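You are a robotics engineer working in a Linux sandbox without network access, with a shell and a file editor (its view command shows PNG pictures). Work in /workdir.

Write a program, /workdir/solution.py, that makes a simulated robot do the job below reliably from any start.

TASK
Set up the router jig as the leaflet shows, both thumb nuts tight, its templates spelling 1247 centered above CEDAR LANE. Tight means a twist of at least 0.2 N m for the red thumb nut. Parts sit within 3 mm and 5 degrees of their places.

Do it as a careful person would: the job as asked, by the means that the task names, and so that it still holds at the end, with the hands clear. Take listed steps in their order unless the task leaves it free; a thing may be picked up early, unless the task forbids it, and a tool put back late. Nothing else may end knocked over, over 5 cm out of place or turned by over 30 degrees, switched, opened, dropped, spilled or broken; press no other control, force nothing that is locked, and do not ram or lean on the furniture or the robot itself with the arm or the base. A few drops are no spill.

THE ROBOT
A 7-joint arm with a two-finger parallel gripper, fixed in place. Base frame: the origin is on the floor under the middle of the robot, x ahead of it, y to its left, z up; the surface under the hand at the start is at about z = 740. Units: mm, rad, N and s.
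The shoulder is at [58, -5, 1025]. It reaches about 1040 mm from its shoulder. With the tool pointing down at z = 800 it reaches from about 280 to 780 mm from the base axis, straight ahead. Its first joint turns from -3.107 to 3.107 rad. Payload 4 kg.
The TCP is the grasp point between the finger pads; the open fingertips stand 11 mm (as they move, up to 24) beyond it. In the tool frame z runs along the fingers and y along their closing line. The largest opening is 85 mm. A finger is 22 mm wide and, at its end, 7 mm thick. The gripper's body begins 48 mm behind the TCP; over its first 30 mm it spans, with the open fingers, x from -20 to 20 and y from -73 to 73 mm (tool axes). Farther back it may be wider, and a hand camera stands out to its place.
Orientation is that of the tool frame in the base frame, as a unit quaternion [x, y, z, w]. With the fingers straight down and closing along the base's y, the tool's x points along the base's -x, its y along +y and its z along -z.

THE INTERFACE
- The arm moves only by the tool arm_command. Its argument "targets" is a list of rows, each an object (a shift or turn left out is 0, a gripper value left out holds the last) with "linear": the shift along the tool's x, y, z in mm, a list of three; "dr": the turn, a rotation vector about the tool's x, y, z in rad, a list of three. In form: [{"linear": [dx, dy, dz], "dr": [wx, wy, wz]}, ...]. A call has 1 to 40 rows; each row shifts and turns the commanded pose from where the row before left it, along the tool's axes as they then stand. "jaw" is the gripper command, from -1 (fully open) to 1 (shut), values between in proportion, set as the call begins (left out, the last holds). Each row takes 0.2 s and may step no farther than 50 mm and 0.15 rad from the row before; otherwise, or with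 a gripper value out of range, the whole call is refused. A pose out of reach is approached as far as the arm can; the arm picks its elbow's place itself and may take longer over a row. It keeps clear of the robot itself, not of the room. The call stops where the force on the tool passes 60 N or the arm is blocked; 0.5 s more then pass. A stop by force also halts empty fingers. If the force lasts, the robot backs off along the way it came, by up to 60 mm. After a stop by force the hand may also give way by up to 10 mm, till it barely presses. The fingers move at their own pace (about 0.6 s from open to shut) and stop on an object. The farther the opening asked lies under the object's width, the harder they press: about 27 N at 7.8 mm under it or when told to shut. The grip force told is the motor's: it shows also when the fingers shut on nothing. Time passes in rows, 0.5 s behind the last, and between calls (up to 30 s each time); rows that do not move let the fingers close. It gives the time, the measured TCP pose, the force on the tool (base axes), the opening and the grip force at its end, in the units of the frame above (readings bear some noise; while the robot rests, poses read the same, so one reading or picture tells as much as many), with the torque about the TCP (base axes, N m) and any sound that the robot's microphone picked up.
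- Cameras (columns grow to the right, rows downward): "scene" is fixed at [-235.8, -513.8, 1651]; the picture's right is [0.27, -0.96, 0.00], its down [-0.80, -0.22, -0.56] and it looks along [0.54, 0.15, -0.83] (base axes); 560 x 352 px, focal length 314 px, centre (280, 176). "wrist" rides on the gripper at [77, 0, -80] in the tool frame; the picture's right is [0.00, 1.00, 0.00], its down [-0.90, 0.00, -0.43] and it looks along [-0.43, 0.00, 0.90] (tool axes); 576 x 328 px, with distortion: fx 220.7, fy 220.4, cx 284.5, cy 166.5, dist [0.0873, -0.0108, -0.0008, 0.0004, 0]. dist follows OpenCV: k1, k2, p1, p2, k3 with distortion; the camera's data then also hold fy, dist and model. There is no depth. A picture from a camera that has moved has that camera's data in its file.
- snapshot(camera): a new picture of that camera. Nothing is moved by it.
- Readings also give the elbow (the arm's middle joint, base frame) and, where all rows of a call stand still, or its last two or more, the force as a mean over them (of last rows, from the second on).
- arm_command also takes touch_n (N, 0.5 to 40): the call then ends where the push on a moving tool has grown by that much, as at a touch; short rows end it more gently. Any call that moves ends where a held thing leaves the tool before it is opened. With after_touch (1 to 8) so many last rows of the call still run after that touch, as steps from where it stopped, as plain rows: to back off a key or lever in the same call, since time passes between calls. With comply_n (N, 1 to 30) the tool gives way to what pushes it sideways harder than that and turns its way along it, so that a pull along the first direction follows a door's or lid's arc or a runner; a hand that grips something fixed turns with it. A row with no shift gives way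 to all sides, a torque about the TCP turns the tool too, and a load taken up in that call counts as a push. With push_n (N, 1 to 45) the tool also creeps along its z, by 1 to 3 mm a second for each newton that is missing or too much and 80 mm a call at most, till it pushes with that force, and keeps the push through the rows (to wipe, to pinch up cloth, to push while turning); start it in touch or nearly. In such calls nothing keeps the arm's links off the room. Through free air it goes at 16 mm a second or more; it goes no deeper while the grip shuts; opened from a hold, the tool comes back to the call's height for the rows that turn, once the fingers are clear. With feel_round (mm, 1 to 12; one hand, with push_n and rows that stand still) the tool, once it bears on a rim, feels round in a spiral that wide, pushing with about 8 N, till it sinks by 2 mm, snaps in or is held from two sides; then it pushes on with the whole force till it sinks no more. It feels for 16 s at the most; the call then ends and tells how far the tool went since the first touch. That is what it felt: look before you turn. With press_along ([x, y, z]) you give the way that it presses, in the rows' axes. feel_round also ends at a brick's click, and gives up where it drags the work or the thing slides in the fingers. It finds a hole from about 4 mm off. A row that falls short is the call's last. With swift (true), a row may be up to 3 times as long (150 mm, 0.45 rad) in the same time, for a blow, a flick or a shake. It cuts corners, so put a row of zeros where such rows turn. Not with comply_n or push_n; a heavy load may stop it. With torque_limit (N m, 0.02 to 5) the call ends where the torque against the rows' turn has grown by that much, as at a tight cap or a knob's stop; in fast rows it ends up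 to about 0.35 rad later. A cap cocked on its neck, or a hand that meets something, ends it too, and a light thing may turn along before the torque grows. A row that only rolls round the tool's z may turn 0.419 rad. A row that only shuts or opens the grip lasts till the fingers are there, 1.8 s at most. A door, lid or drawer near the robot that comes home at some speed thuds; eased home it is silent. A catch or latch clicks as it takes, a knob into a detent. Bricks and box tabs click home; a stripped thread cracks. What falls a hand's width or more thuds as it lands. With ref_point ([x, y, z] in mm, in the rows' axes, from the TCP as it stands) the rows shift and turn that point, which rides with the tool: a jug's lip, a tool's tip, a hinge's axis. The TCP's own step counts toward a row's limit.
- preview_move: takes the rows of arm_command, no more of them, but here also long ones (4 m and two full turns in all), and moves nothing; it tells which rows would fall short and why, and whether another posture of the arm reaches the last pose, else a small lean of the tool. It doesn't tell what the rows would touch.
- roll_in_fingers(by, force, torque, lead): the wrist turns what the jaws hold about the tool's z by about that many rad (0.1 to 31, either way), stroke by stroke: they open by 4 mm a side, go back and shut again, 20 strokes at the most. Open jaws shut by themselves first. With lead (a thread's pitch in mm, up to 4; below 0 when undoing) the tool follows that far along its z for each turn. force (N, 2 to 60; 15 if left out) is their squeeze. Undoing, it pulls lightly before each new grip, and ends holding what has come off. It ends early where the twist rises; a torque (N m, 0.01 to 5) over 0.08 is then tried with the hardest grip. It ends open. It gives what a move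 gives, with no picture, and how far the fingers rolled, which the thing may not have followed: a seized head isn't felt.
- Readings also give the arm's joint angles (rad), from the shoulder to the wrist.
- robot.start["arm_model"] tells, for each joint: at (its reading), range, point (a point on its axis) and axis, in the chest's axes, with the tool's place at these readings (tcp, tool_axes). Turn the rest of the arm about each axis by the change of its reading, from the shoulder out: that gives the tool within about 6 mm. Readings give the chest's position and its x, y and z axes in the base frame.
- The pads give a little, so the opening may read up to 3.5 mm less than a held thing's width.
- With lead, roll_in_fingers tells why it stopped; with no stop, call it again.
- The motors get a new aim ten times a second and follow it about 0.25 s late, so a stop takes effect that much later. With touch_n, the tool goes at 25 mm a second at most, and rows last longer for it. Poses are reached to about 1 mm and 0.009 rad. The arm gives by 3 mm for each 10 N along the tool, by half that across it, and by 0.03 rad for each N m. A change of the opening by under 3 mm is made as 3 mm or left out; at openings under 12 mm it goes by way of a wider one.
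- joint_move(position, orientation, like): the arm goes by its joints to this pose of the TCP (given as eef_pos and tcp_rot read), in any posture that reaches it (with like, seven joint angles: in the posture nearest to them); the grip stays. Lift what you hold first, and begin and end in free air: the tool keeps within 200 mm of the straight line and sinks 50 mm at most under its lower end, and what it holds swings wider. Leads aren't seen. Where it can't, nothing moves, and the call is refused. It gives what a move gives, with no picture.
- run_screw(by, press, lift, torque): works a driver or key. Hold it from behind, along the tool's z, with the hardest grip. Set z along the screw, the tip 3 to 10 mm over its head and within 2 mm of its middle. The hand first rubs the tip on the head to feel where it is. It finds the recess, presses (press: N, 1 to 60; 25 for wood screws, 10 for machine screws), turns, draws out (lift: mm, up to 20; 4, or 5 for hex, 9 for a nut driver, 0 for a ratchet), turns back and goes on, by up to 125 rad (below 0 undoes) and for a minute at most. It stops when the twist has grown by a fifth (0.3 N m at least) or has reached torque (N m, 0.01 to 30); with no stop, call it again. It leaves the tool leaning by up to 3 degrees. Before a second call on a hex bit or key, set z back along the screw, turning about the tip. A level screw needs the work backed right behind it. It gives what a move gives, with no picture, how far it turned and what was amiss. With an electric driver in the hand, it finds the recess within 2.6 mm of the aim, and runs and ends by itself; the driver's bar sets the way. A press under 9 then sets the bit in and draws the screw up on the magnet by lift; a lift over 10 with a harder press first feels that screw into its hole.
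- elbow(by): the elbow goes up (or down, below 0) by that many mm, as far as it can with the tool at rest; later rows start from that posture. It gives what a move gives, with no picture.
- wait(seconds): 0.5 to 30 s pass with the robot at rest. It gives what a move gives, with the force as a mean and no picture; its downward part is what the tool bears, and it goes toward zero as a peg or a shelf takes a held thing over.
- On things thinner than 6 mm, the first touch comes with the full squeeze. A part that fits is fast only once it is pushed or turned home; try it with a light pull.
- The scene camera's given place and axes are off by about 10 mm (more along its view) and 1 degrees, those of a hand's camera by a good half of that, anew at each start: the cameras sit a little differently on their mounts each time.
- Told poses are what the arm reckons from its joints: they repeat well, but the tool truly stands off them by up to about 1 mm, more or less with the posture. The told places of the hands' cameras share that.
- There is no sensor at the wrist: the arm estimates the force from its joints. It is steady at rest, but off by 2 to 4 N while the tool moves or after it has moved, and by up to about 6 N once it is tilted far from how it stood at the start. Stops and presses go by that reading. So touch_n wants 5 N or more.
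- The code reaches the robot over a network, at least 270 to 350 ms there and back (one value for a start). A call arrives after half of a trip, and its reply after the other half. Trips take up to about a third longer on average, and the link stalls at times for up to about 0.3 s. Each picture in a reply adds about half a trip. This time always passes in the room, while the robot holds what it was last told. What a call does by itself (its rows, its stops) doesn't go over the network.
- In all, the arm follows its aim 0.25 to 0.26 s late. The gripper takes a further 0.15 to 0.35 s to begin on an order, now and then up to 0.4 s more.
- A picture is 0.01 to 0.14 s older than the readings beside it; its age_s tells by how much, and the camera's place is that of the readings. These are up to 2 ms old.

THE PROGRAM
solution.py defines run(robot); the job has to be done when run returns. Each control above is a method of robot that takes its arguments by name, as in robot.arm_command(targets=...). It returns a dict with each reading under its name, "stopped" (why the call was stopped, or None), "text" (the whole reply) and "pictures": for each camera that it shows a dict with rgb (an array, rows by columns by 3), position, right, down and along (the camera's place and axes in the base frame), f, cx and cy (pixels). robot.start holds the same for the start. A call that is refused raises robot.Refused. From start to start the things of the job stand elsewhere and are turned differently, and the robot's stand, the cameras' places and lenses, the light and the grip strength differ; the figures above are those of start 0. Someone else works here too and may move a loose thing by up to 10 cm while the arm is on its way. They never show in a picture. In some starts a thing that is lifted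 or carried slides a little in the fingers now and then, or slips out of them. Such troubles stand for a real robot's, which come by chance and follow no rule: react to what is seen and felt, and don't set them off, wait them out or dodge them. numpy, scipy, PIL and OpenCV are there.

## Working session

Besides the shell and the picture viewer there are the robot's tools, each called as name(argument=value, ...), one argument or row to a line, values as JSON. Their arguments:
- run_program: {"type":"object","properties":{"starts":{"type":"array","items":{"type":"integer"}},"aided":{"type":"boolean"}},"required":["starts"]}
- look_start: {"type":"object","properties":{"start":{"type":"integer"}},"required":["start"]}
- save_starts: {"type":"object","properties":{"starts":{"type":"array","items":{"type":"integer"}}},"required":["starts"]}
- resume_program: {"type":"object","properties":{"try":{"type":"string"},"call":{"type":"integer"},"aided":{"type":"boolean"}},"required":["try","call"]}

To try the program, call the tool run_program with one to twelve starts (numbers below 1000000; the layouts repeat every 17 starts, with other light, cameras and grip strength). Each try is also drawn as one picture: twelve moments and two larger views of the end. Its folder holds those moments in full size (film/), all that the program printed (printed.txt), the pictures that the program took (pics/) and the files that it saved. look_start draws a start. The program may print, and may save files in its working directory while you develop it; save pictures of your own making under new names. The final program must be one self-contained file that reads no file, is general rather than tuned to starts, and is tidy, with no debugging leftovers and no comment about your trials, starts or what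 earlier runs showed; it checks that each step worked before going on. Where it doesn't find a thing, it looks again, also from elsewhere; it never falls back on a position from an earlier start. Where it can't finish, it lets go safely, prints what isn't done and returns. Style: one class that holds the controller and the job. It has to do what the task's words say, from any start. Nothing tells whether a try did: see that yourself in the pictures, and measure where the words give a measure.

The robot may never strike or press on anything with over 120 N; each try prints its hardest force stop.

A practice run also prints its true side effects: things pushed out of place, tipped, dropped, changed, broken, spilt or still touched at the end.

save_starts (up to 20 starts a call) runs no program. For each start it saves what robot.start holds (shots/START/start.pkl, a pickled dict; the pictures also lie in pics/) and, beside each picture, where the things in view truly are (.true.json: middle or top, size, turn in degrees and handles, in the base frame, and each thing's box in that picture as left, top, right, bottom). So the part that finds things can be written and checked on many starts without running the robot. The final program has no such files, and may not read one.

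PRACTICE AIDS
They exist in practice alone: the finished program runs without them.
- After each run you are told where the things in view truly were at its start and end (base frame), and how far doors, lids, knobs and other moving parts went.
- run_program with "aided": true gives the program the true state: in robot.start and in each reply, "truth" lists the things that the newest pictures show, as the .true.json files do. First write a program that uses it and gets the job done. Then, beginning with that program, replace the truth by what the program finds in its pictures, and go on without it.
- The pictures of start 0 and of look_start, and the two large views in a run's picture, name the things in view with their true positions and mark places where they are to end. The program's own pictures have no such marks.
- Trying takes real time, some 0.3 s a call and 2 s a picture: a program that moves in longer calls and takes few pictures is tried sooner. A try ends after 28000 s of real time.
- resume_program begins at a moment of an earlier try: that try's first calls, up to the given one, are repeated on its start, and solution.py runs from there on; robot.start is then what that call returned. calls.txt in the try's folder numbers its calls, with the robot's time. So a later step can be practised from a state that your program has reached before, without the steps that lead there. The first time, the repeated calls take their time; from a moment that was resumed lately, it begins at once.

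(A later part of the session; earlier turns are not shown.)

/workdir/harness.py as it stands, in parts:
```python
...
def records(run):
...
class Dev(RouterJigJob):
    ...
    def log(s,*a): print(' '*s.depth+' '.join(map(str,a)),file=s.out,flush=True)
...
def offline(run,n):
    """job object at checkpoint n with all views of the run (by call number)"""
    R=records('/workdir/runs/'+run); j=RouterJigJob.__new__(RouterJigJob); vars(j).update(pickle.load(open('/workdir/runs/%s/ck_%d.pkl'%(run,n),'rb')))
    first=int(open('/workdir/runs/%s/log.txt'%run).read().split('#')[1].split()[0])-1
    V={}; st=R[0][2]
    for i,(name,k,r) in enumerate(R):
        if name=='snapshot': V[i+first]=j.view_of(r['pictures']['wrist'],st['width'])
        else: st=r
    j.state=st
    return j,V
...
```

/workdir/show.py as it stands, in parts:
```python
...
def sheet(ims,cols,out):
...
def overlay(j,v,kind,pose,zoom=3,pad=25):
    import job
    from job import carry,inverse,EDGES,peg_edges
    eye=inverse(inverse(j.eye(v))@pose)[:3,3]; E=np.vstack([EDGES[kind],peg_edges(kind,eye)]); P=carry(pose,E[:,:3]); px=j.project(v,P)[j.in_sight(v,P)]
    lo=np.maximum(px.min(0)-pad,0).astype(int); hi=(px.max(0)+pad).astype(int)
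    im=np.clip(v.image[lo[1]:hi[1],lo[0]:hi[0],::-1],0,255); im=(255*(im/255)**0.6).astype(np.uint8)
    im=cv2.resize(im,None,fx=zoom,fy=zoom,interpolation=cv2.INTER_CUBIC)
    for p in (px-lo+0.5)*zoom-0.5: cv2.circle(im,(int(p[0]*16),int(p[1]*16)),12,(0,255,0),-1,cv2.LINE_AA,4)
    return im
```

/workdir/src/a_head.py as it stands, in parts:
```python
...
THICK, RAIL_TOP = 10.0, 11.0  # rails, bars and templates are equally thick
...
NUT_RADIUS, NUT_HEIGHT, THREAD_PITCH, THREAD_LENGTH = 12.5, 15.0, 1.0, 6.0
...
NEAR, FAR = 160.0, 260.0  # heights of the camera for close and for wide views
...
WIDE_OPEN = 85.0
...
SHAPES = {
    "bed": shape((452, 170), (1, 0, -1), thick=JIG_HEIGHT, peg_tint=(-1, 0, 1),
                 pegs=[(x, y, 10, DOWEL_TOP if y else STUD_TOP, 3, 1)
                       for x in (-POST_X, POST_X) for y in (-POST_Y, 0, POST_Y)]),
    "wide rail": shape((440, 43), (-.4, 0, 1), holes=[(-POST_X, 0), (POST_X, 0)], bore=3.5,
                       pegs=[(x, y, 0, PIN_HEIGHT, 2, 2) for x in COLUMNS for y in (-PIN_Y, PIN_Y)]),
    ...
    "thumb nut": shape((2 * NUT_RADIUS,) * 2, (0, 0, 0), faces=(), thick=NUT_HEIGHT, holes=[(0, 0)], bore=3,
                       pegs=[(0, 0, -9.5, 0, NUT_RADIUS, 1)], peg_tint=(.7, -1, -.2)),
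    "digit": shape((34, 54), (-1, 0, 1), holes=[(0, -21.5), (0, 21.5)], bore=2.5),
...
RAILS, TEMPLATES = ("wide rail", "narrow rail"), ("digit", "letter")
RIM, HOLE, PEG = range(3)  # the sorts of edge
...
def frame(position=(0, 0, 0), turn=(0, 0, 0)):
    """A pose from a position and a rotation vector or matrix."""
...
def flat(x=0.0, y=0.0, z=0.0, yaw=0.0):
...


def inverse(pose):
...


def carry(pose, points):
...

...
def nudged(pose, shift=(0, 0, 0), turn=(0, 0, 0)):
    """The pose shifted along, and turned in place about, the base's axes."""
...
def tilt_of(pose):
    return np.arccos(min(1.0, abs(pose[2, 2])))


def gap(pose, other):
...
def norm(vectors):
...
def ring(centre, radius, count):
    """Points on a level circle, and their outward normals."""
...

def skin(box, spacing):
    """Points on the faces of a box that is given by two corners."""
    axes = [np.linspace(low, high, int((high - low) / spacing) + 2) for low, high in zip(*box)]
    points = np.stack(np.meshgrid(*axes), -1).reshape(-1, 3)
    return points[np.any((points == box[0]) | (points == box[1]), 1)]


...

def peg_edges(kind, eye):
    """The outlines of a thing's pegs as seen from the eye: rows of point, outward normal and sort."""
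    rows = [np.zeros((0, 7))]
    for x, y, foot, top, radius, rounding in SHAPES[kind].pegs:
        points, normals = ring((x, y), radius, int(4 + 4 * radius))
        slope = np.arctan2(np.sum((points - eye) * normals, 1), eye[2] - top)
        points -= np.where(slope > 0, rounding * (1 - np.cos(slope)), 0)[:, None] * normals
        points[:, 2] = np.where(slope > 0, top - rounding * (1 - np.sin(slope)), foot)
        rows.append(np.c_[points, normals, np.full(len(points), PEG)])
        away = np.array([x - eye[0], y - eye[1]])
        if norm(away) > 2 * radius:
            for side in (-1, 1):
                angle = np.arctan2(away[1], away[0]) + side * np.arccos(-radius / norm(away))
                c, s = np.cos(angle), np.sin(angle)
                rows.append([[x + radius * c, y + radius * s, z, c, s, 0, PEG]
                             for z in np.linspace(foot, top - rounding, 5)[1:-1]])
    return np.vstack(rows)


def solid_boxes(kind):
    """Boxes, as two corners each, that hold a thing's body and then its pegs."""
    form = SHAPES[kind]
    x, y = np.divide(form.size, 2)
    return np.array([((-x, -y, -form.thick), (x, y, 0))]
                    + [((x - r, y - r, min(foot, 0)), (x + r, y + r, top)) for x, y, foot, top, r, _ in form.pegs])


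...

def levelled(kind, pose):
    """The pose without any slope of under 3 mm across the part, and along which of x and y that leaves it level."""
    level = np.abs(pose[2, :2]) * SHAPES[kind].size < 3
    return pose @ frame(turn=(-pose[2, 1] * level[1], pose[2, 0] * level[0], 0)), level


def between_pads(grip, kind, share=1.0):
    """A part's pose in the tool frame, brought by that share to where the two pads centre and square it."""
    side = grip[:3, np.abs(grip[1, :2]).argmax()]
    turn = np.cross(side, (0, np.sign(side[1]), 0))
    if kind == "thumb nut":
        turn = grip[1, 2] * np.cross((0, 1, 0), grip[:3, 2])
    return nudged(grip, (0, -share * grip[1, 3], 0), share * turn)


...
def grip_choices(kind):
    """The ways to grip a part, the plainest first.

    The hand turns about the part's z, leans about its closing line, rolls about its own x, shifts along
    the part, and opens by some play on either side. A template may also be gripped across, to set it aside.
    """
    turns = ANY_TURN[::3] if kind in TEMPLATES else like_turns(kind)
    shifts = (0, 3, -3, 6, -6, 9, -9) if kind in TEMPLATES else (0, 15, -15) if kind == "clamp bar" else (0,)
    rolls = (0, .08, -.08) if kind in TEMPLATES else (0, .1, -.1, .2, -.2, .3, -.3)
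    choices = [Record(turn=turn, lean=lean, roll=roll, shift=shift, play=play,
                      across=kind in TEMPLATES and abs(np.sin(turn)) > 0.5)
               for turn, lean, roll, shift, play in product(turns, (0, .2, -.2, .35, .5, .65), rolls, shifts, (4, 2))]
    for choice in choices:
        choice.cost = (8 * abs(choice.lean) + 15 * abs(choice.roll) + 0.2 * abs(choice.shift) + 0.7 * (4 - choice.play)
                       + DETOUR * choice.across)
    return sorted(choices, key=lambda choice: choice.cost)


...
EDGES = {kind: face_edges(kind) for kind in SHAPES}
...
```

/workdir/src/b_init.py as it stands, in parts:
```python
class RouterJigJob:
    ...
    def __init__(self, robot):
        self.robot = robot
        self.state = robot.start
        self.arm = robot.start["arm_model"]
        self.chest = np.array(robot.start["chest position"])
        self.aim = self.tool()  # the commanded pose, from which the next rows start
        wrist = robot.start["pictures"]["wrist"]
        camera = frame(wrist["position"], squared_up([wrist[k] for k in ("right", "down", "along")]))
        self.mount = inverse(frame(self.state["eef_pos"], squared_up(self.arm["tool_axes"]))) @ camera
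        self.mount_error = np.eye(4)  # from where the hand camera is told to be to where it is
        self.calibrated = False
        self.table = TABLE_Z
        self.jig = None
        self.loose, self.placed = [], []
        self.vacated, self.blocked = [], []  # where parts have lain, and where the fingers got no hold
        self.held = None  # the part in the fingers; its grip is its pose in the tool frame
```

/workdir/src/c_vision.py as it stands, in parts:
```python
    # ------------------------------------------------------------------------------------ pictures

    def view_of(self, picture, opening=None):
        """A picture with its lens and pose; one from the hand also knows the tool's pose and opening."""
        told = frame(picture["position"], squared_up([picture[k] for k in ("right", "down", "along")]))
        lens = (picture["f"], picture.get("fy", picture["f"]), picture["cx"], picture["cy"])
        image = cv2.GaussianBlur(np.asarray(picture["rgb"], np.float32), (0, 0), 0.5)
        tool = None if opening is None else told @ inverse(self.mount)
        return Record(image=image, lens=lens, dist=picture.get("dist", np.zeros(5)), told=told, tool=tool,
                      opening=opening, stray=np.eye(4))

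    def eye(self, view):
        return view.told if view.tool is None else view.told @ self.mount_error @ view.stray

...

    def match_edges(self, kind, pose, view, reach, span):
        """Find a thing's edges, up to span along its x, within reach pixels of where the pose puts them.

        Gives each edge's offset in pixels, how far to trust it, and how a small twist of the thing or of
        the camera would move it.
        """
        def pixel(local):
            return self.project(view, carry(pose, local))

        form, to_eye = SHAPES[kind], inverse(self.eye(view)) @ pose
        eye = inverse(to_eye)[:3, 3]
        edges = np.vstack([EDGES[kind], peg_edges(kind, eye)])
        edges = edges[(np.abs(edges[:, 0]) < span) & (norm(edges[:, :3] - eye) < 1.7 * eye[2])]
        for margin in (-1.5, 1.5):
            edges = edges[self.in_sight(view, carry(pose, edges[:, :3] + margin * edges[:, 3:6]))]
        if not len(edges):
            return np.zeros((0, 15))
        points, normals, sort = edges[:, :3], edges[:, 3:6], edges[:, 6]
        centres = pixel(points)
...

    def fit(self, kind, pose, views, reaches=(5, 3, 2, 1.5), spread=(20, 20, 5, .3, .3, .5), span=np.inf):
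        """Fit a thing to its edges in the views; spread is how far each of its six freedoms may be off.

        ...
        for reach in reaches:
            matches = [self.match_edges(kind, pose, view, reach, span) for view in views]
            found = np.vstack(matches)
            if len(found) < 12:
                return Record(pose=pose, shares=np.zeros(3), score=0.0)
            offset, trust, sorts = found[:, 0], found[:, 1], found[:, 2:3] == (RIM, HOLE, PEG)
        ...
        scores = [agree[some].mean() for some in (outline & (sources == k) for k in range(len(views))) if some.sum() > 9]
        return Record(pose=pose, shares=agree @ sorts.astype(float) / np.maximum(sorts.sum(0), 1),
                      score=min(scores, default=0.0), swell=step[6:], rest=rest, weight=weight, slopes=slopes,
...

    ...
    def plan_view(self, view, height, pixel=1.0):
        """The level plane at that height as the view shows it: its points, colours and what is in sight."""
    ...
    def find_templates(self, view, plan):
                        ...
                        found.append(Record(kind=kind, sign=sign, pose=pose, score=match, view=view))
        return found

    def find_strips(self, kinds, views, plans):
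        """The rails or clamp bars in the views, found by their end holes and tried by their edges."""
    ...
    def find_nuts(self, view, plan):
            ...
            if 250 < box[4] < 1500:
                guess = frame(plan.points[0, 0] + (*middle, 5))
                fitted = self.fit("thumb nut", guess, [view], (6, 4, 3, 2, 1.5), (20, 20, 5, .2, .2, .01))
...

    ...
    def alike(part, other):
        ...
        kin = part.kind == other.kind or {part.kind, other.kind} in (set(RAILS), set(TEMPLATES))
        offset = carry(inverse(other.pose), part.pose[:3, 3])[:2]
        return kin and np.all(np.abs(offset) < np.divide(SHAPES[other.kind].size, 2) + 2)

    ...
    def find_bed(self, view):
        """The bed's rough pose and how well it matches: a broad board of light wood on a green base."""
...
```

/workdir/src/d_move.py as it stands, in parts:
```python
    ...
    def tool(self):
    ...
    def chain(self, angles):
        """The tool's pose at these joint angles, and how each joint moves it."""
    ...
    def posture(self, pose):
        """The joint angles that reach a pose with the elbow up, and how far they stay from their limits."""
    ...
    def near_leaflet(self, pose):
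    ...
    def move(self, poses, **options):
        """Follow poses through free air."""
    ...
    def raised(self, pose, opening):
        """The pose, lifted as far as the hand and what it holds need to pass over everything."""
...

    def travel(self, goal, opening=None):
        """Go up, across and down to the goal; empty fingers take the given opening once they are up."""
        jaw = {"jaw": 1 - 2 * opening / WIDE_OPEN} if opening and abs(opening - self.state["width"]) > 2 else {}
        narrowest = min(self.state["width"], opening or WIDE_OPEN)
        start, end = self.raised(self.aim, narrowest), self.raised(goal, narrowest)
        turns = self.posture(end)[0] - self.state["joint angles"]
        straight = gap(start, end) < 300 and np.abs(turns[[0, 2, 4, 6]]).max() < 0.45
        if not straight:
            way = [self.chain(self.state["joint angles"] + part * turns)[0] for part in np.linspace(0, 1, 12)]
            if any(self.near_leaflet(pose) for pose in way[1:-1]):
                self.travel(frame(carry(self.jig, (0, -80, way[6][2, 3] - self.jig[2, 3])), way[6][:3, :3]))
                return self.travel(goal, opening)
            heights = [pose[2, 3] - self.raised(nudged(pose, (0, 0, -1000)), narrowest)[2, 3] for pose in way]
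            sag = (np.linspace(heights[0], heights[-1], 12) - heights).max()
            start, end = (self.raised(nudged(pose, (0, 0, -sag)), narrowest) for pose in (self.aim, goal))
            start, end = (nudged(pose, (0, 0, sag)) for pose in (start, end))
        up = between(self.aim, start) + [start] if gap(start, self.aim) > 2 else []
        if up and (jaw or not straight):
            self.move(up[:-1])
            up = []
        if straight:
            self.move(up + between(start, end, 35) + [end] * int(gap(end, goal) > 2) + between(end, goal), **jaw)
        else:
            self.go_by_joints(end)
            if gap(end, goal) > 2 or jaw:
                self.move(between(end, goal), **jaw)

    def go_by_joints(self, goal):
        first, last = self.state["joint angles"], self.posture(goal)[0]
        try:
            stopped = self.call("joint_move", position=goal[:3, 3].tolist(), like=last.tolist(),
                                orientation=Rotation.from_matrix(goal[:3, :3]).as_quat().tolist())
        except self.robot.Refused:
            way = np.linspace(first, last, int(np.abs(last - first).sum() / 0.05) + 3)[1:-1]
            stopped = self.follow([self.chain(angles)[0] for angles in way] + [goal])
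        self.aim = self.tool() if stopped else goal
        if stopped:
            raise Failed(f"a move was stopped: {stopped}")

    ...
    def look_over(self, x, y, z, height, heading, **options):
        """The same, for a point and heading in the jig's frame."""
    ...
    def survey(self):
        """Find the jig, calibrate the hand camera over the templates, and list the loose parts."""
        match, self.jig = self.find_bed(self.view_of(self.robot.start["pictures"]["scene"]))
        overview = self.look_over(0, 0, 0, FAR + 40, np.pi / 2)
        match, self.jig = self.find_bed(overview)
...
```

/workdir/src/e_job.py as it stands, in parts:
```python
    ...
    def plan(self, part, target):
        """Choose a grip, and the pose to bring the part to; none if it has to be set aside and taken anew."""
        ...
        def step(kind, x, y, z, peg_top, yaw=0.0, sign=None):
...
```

View /workdir/v/a.png

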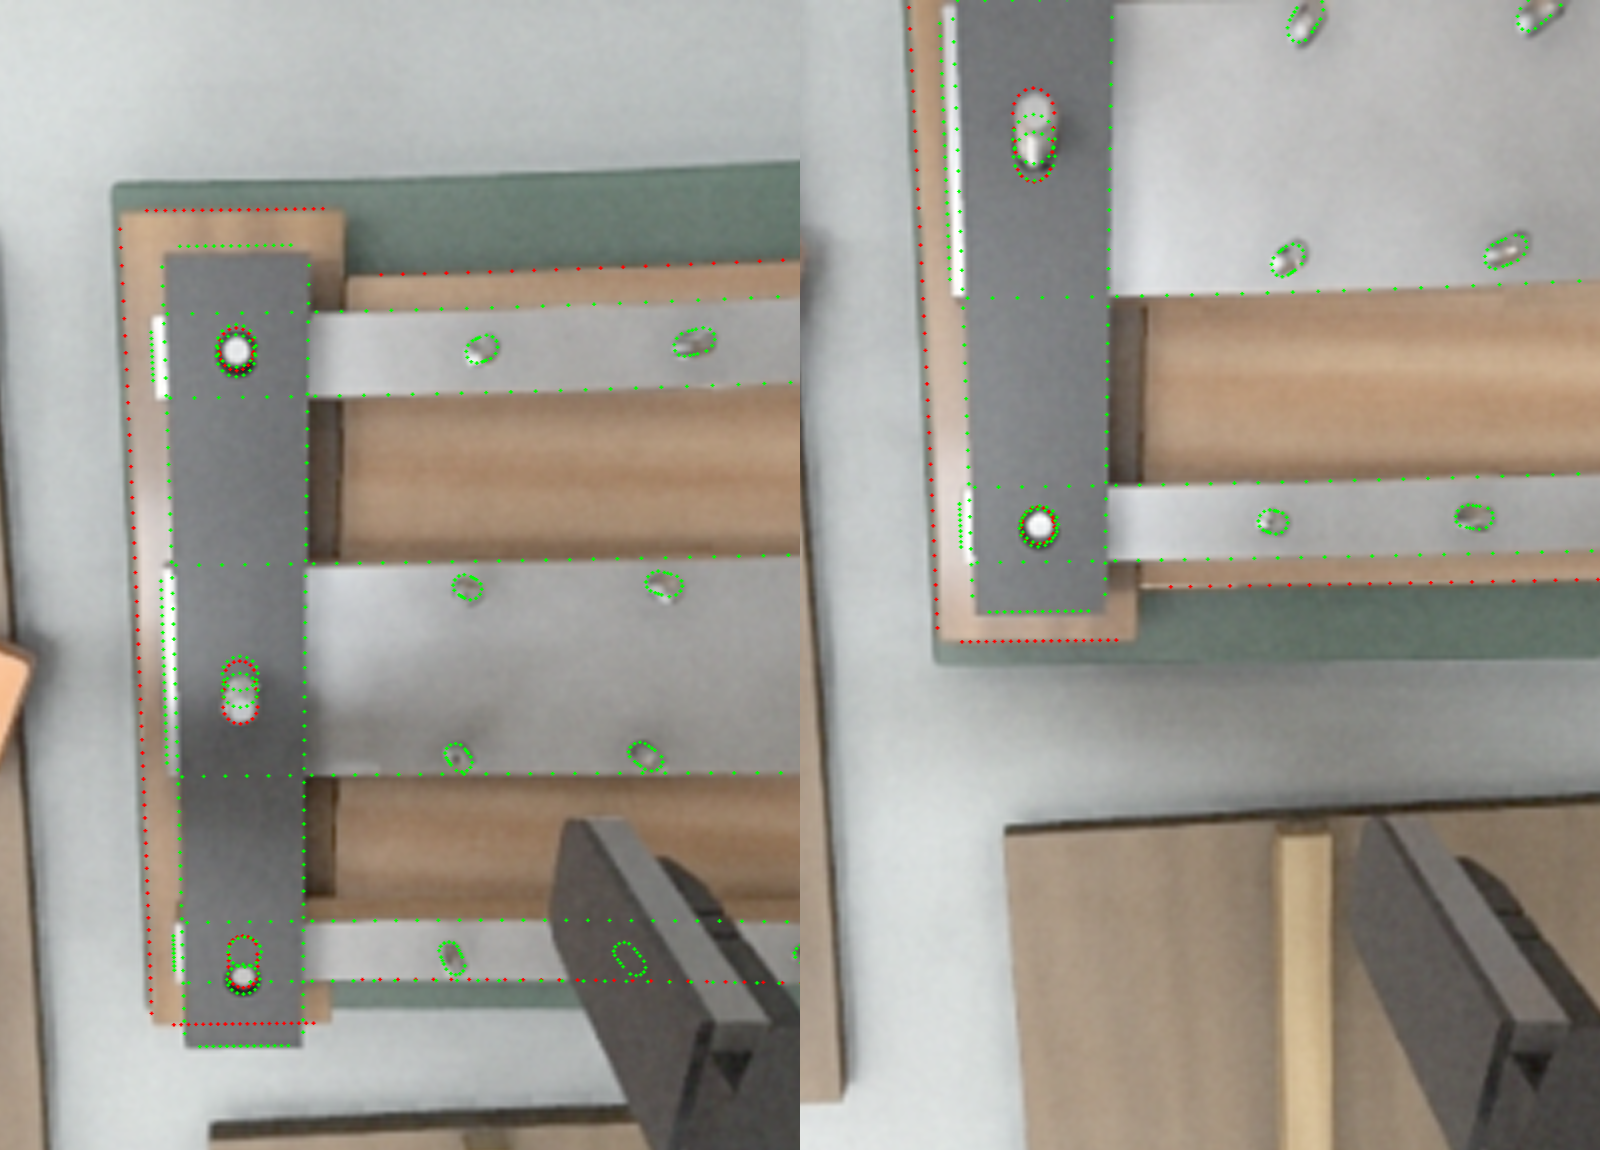

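```bash
cd /workdir && python3 - <<'E'
def sub(p,old,new,cnt=1):
    s=open(p).read(); assert old in s,(p,old[:60]); open(p,'w').write(s.replace(old,new))
def between(p,a,b,new):
    s=open(p).read(); i=s.index(a); k=s.index(b,i); open(p,'w').write(s[:i]+new+s[k:])
A,B,C,D,E='src/a_head.py','src/b_init.py','src/c_vision.py','src/d_move.py','src/e_job.py'
sub(A,'''                       pegs=[(0, 0, -9.5, 0, NUT_RADIUS, 1)], peg_tint=(.7, -1, -.2)),''','''                       pegs=[(0, 0, -9.5, 0, NUT_RADIUS, 1), (0, 0, -NUT_HEIGHT, -9.5, 7.5, 0)], peg_tint=(.7, -1, -.2)),''')
between(A,'def peg_edges','def solid_boxes','''def peg_outline(peg, eye):
    """The outline of a round peg as seen from the eye: rows of point, outward normal and sort."""
    x, y, foot, top, radius, rounding = peg
    points, normals = ring((x, y), radius, int(4 + 4 * radius))
    facing, rows = np.sum((eye - points) * normals, 1), []
    for z, up, bevel in ((top, 1, rounding), (foot, -1, 0)):
        outward = normals * abs(eye[2] - z) + np.outer(np.abs(facing), (0, 0, up))
        outward /= norm(outward)[:, None]
        rim = points + (0, 0, z) + bevel * (outward - normals - (0, 0, up))
        rows += list(np.c_[rim, outward, np.full(len(rim), PEG)][(facing > 0) != ((eye[2] - z) * up > 0)])
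    away = np.array([x - eye[0], y - eye[1]])
    if norm(away) > 2 * radius:
        for side, z in product((-1, 1), np.linspace(foot, top - rounding, 5)[1:-1]):
            angle = np.arctan2(away[1], away[0]) + side * np.arccos(-radius / norm(away))
            rows.append([x + radius * np.cos(angle), y + radius * np.sin(angle), z, np.cos(angle), np.sin(angle), 0, PEG])
    return np.reshape(rows, (-1, 7))


def edges_in_view(kind, eye):
    """The edges of a thing that show well from the eye: rows of point, outward normal and sort."""
    def steep(edges, up=1):
        return edges[norm(edges[:, :3] - eye) < 1.7 * up * eye[2]]

    pegs = SHAPES[kind].pegs
    outlines = [peg_outline(peg, eye) for peg in pegs]
    if kind != "thumb nut":
        return steep(np.vstack([EDGES[kind], *outlines]))
    rows = [steep(EDGES[kind]), steep(EDGES[kind] - NUT_HEIGHT * np.eye(7)[2], -1)]
    for outline, (_, _, foot, top, radius, _) in zip(outlines, pegs[::-1]):  # knob and collar hide each other
        rays = outline[:, :3] + np.arange(-30, 30)[:, None, None] * (outline[:, :3] - eye) / norm(eye)
        hidden = (norm(rays[..., :2]) < radius + 1) & (rays[..., 2] > foot - 0.5) & (rays[..., 2] < top + 0.5)
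        rows.append(outline[~hidden.any(0)])
    return np.vstack(rows)


''')
between(A,'def levelled','def between_pads','''def levelled(kind, pose):
    """The pose without any slope of under 3 mm across the part, and along which of x and y that leaves it level."""
    if kind == "thumb nut":
        pose = pose @ flat(yaw=np.arctan2(-pose[2, 1], -pose[2, 0]))
    level = (np.abs(pose[2, :2]) * SHAPES[kind].size < 3) & (abs(pose[2, 2]) > 0.8)
    return pose @ frame(turn=np.sign(pose[2, 2]) * level[::-1] * (-pose[2, 1], pose[2, 0], 0)[:2] @ np.eye(3)[:2]), level


''')
sub(A,"    return pose @ frame(turn=np.sign(pose[2, 2]) * level[::-1] * (-pose[2, 1], pose[2, 0], 0)[:2] @ np.eye(3)[:2]), level","    x, y = pose[2, :2] * level * np.sign(pose[2, 2])\n    return pose @ frame(turn=(-y, x, 0)), level")
sub(A,"return np.arccos(min(1.0, abs(pose[2, 2])))","return np.arccos(np.clip(pose[2, 2], -1, 1))")
sub(A,"rolls = (0, .08, -.08) if kind in TEMPLATES else (0, .1, -.1, .2, -.2, .3, -.3)","rolls = (0, .04, -.04, .08, -.08) if kind in TEMPLATES else np.arange(-6, 7) * 0.05")
sub(B,"        self.calibrated = False\n","        self.calibrated = False\n        self.balance = np.ones(3, np.float32)  # the gains of red, green and blue\n")
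sub(C,"image = cv2.GaussianBlur(np.asarray(picture[\"rgb\"], np.float32), (0, 0), 0.5)","image = cv2.GaussianBlur(np.minimum(np.asarray(picture[\"rgb\"], np.float32) * self.balance, 255), (0, 0), 0.5)")
sub(C,"    def eye(self, view):",'''    def set_balance(self, view):
        """Take the commonest colour in a view, that of the bench, as grey from now on."""
        pixels = cv2.blur(view.image, (5, 5))[::4, ::4].reshape(-1, 3)
        hues = np.log(pixels[(pixels.min(1) > 20) & (pixels.max(1) < 245)])
        hues -= hues.mean(1, keepdims=True)
        cast = np.zeros(3)
        for scale in np.geomspace(0.2, 0.04, 12):
            cast = np.average(hues, 0, np.exp(-0.5 * (norm(hues - cast) / scale) ** 2))
        balance = self.balance * np.exp(-cast)
        balance = np.float32(balance / balance.min())
        view.image, self.balance = np.minimum(view.image * balance / self.balance, 255), balance
        return view

    def eye(self, view):''')
sub(C,'''        eye = inverse(to_eye)[:3, 3]
        edges = np.vstack([EDGES[kind], peg_edges(kind, eye)])
        edges = edges[(np.abs(edges[:, 0]) < span) & (norm(edges[:, :3] - eye) < 1.7 * eye[2])]
''','''        edges = edges_in_view(kind, inverse(to_eye)[:3, 3])
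''')
sub(C,"def match_edges(self, kind, pose, view, reach, span):","def match_edges(self, kind, pose, view, reach):")
sub(C,"Find a thing's edges, up to span along its x, within","Find a thing's edges within")
sub(C,"spread=(20, 20, 5, .3, .3, .5), span=np.inf):","spread=(20, 20, 5, .3, .3, .5)):")
sub(C,"view, reach, span) for","view, reach) for")
sub(C,"return Record(pose=pose, shares=np.zeros(3), score=0.0)","return Record(pose=pose, shares=np.zeros(3), score=0.0, sure=False, match=0.0)")
between(C,"        return Record(pose=pose, shares=agree @","    # ---------------------------------------------------------------------------",'''        shares, score = agree @ sorts.astype(float) / np.maximum(sorts.sum(0), 1), min(scores, default=0.0)
        return Record(pose=pose, shares=shares, score=score, sure=score > 0.45 or shares[HOLE] > 0.75,
                      match=np.mean(np.exp(-2 * rest ** 2)), swell=step[6:], rest=rest, weight=weight, slopes=slopes,
                      camera_slopes=found[:, 9:], system=system, sources=sources)

    def fit_nut(self, middle, views):
        """Fit a nut that stands, leans, or lies on its rim or on its head."""
        lies = [(0, 0), (np.pi, 0), *product((np.pi / 4, np.pi / 2), np.arange(8) * np.pi / 4)]
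        fits = [self.fit("thumb nut", flat(*middle, yaw) @ frame(turn=(0, tilt, 0)) @ flat(z=THICK / 2), views,
                         (10, 6, 4, 3, 2, 1.5), (20, 20, 10, .2, .2, .01)) for tilt, yaw in lies]
        return max(fits, key=lambda fitted: fitted.match + 0.05 * fitted.pose[2, 2])

    def measure(self, kind, pose, views):
        """Fit a part that lies by itself, and most likely level."""
        if kind == "thumb nut":
            rough = self.fit_nut(carry(pose, (0, 0, -THICK / 2)), views)
        else:
            rough = self.fit(kind, pose, views, (8, 6, 4, 3, 2), (20, 20, 10, .2, .2, .3))
        pose, level = levelled(kind, rough.pose)
        return self.fit(kind, pose, views, (2, 1.5), (5, 5, 5, *np.where(level[::-1], .0003, .1), .1))

''')
between(C,"                guess = frame(plan.points[0, 0] + (*middle, 5))","        return found\n\n    def find_parts",'''                fitted = self.fit_nut(plan.points[0, 0] + (*middle, 0), [view])
                if fitted.score > 0.6:
                    found.append(Record(kind="thumb nut", sign=None, pose=fitted.pose, score=fitted.match))
''')
sub(C,'''        offset = carry(inverse(other.pose), part.pose[:3, 3])[:2]
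        return kin and np.all(np.abs(offset) < np.divide(SHAPES[other.kind].size, 2) + 2)''','''        offset = carry(inverse(other.pose), part.pose[:3, 3])
        return kin and np.all(np.abs(offset) < (*np.divide(SHAPES[other.kind].size, 2) + 2, 30))''')
between(D,"    def travel(self","    def go_by_joints",'''    def travel(self, goal, opening=None):
        """Go up, across and down to the goal; empty fingers take the given opening once they are up."""
        jaw = {"jaw": 1 - 2 * opening / WIDE_OPEN} if opening and abs(opening - self.state["width"]) > 2 else {}
        narrowest = min(self.state["width"], opening or WIDE_OPEN)
        start, end = self.raised(self.aim, narrowest), self.raised(goal, narrowest)
        turns = self.posture(end)[0] - self.state["joint angles"]
        across = between(start, end, 35)
        straight = (gap(start, end) < 300 and np.abs(turns[[0, 2, 4, 6]]).max() < 0.45
                    and not any(self.near_leaflet(pose) for pose in across[:-1]))
        first, last = (start, end) if straight else self.swing_ends(start, end, narrowest)
        up, down = route(self.aim, start, first), route(last, end, goal)
        if up and (jaw or not straight):
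            self.move(up[:-1])
            up = []
        if straight:
            self.move(up + across + [end] * bool(down) + down[:-1], **jaw)
        else:
            self.go_by_joints(last)
            if down or jaw:
                self.move(down[:-1] or [goal], **jaw)

    def swing_ends(self, start, end, opening):
        """Where a move by joints has to begin and end to pass the leaflet and not to sag onto anything."""
        def height(pose):
            return pose[2, 3] - self.raised(nudged(pose, (0, 0, -1000)), opening)[2, 3]

        for back in (0, 50, 100, 200):
            ends = [nudged(pose, -self.jig[:3, 1] * np.clip((inverse(self.jig) @ pose)[1, 3] + 100, 0, back))
                    for pose in (start, end)]
            first = self.posture(ends[0])[0] if back else self.state["joint angles"]
            way = [self.chain(angles)[0] for angles in np.linspace(first, self.posture(ends[1])[0], 12)]
            if not any(self.near_leaflet(pose) for pose in way[1:-1]):
                break
        heights = [height(pose) for pose in way]
        sag = (np.linspace(heights[0], heights[-1], 12) - heights).max()
        return [nudged(pose, (0, 0, max(0.0, sag - height(pose)))) for pose in ends]

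''')
sub(A,"def skin(box",'''def route(*corners):
    """Rows from corner to corner, with a row of rest at each; legs too short to matter are left out."""
    rows = []
    for corner in corners[1:]:
        start = rows[-1] if rows else corners[0]
        if gap(start, corner) > 2:
            rows += between(start, corner) + [corner]
    return rows


def skin(box''')
sub(D,'''self.find_bed(self.view_of(self.robot.start["pictures"]["scene"]))''','''self.find_bed(self.set_balance(self.view_of(self.robot.start["pictures"]["scene"])))''')
sub(D,"overview = self.look_over(0, 0, 0, FAR + 40, np.pi / 2)","overview = self.set_balance(self.look_over(0, 0, 0, FAR + 40, np.pi / 2))")
for f in ('show.py',): sub(f,"E=np.vstack([EDGES[kind],peg_edges(kind,eye)])","E=job.edges_in_view(kind,eye)"); sub(f,",EDGES,peg_edges","")
sub('harness.py',"    first=int(open(","    j.__dict__.setdefault('balance',np.ones(3,np.float32))\n    first=int(open(")
E
sh mk.sh; cat > t18.py <<'E'
from t15 import *
j,V=offline('017_start6',190); P=carry(j.jig,(-465,-41,-26)); ims=[]
for ks in ([8],[10],[13],[17],[120],[8,13],[10,17],[8,10,13,17,120]):
    t=time.time(); f=j.fit_nut(P,[V[k] for k in ks]); print(ks,'%.1fs'%(time.time()-t),carry(inverse(j.jig)@f.pose,(0,0,-5)),(inverse(j.jig)@f.pose)[:3,2],'%.2f %.2f'%(f.score,f.match),f.shares,f.swell)
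for k in ks: ims.append(show.overlay(j,V[k],'thumb nut',f.pose,8,8))
show.sheet(ims,5,'v/a.png')
for run in ('019_start17','019_start20','019_start27','019_start31','019_start25'):
    j,V=first(run); out=[]
    for k,v in V.items():
        for p in j.find_nuts(v,j.plan_view(v,j.table+21)): out.append('%d:(%.0f,%.0f,%.0f) t%.0f m%.2f'%(k,*(inverse(j.jig)@p.pose)[:3,3],np.degrees(tilt_of(p.pose)),p.score))
    print(run,' '.join(out))
# chain error
R=records('runs/020_start111'); j,V=offline('020_start111',41); e=[]
for n,k,r in R:
    if n not in('snapshot',): j.state=r; e.append(j.chain(np.array(r['joint angles']))[0][:3,3]-j.tool()[:3,3])
print('chain err',np.abs(e).max(0),np.mean(e,0))
E
python3 t18.py
```

```text
[8] 0.2s [-461.2   -39.95  -30.16] [-0.99  0.12 -0.  ] 0.93 0.83 [0.   0.   0.93] [0.  0.  0.3]
[10] 0.2s [-460.27  -39.57  -24.84] [-0.99  0.11 -0.01] 1.00 0.96 [0. 0. 1.] [0.   0.   0.08]
[13] 0.2s [-459.49  -38.9   -23.5 ] [-1.    0.08 -0.01] 0.97 0.91 [0.   0.   0.97] [0.   0.   0.01]
[17] 0.2s [-460.63  -39.25  -24.58] [-0.56 -0.02  0.83] 0.93 0.88 [0.   0.   0.93] [0.   0.   0.01]
[120] 0.2s [-461.22  -39.51  -25.99] [-0.99  0.12 -0.01] 0.81 0.75 [0.   0.   0.81] [0.   0.   0.15]
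[8, 13] 0.4s [-461.18  -39.44  -26.52] [-1.    0.1  -0.02] 0.91 0.82 [0.   0.   0.93] [0.   0.   0.25]
[10, 17] 0.4s [-461.73  -38.88  -26.99] [-0.57 -0.02  0.82] 0.91 0.88 [0.   0.   0.96] [0.   0.   0.22]
[8, 10, 13, 17, 120] 0.9s [-460.88  -39.35  -26.03] [-1.    0.08 -0.05] 0.70 0.79 [0.   0.   0.89] [0.  0.  0.1]
019_start17 8:(-463,-18,-11) t6 m0.99 10:(-464,-17,-25) t2 m0.93 13:(-463,-18,-23) t0 m0.76 17:(-464,-17,-26) t3 m0.88 25:(427,-4,-23) t2 m0.88 27:(425,-7,-11) t4 m0.95 29:(426,-4,-21) t1 m0.92 32:(425,-7,-18) t3 m0.85 36:(425,-6,-20) t1 m0.89
019_start20 8:(-443,7,-12) t2 m0.97 10:(-445,9,-19) t1 m0.92 23:(409,17,-21) t2 m0.93 25:(408,15,-14) t11 m0.90 27:(409,17,-20) t4 m0.95 31:(408,17,-20) t1 m0.91
019_start27 8:(-440,-17,-8) t6 m0.97 10:(-440,-15,-18) t2 m0.88 13:(-439,-16,-16) t2 m0.79 17:(-439,-16,-16) t1 m0.83 25:(416,-8,-19) t2 m0.87 27:(417,-10,-10) t11 m0.94 29:(416,-9,-17) t3 m0.92 36:(416,-9,-17) t1 m0.85
019_start31 6:(-416,-9,-19) t3 m0.85 8:(-416,-10,-12) t3 m0.97 10:(-416,-10,-16) t1 m0.89 17:(-416,-9,-17) t3 m0.84 27:(433,-23,-20) t1 m0.89 29:(433,-24,-11) t10 m0.96 31:(432,-23,-17) t3 m0.93 34:(433,-24,-17) t1 m0.80 38:(432,-24,-17) t1 m0.91
019_start25 2:(287,-155,-13) t2 m0.95 6:(-416,-10,-18) t4 m0.82 8:(-416,-11,-11) t4 m0.96 10:(-415,-9,-17) t4 m0.89 13:(-415,-10,-16) t6 m0.79 17:(-415,-9,-17) t2 m0.84 25:(290,-155,-17) t5 m0.82 29:(290,-156,-16) t8 m0.84 32:(290,-154,-13) t2 m0.89 36:(290,-156,-16) t2 m0.85 38:(291,-157,-16) t0 m0.90
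chain err [1.31 1.5  1.28] [-0.05  0.03 -0.1 ]
```

View /workdir/v/a.png

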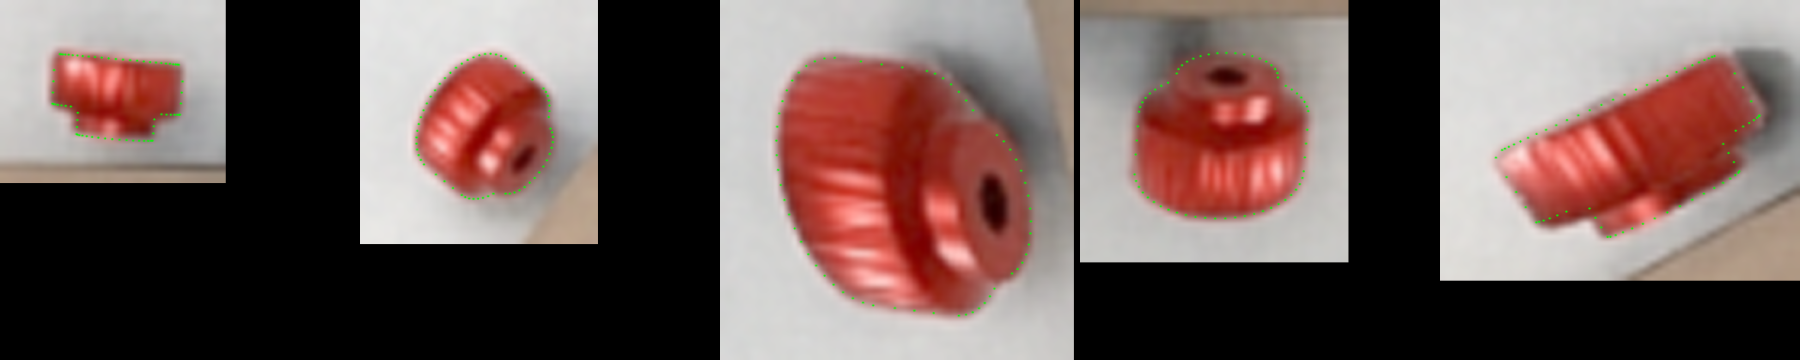

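```bash
cd /workdir && ls && wc -l src/*.py
```

```text
__pycache__
an.py
cal1.pkl
cal1.py
cal2.py
dev.py
geo.py
glyphs.pkl
harness.py
job.py
lg.sh
m1.py
m2.py
m3.py
m4.py
mk.sh
pics
runs
sheet.py
shots
show.py
solution.py
src
start0
t1.py
t10.py
t11.py
t12.py
t13.py
t14.py
t15.py
t16.py
t17.py
t18.py
t2.py
t3.py
t4.py
t5.py
t6.py
t7.py
t8.py
t9.py
tl.py
v
  334 src/a_head.py
   21 src/b_init.py
  355 src/c_vision.py
  219 src/d_move.py
  340 src/e_job.py
    4 src/z_run.py
 1273 total
```

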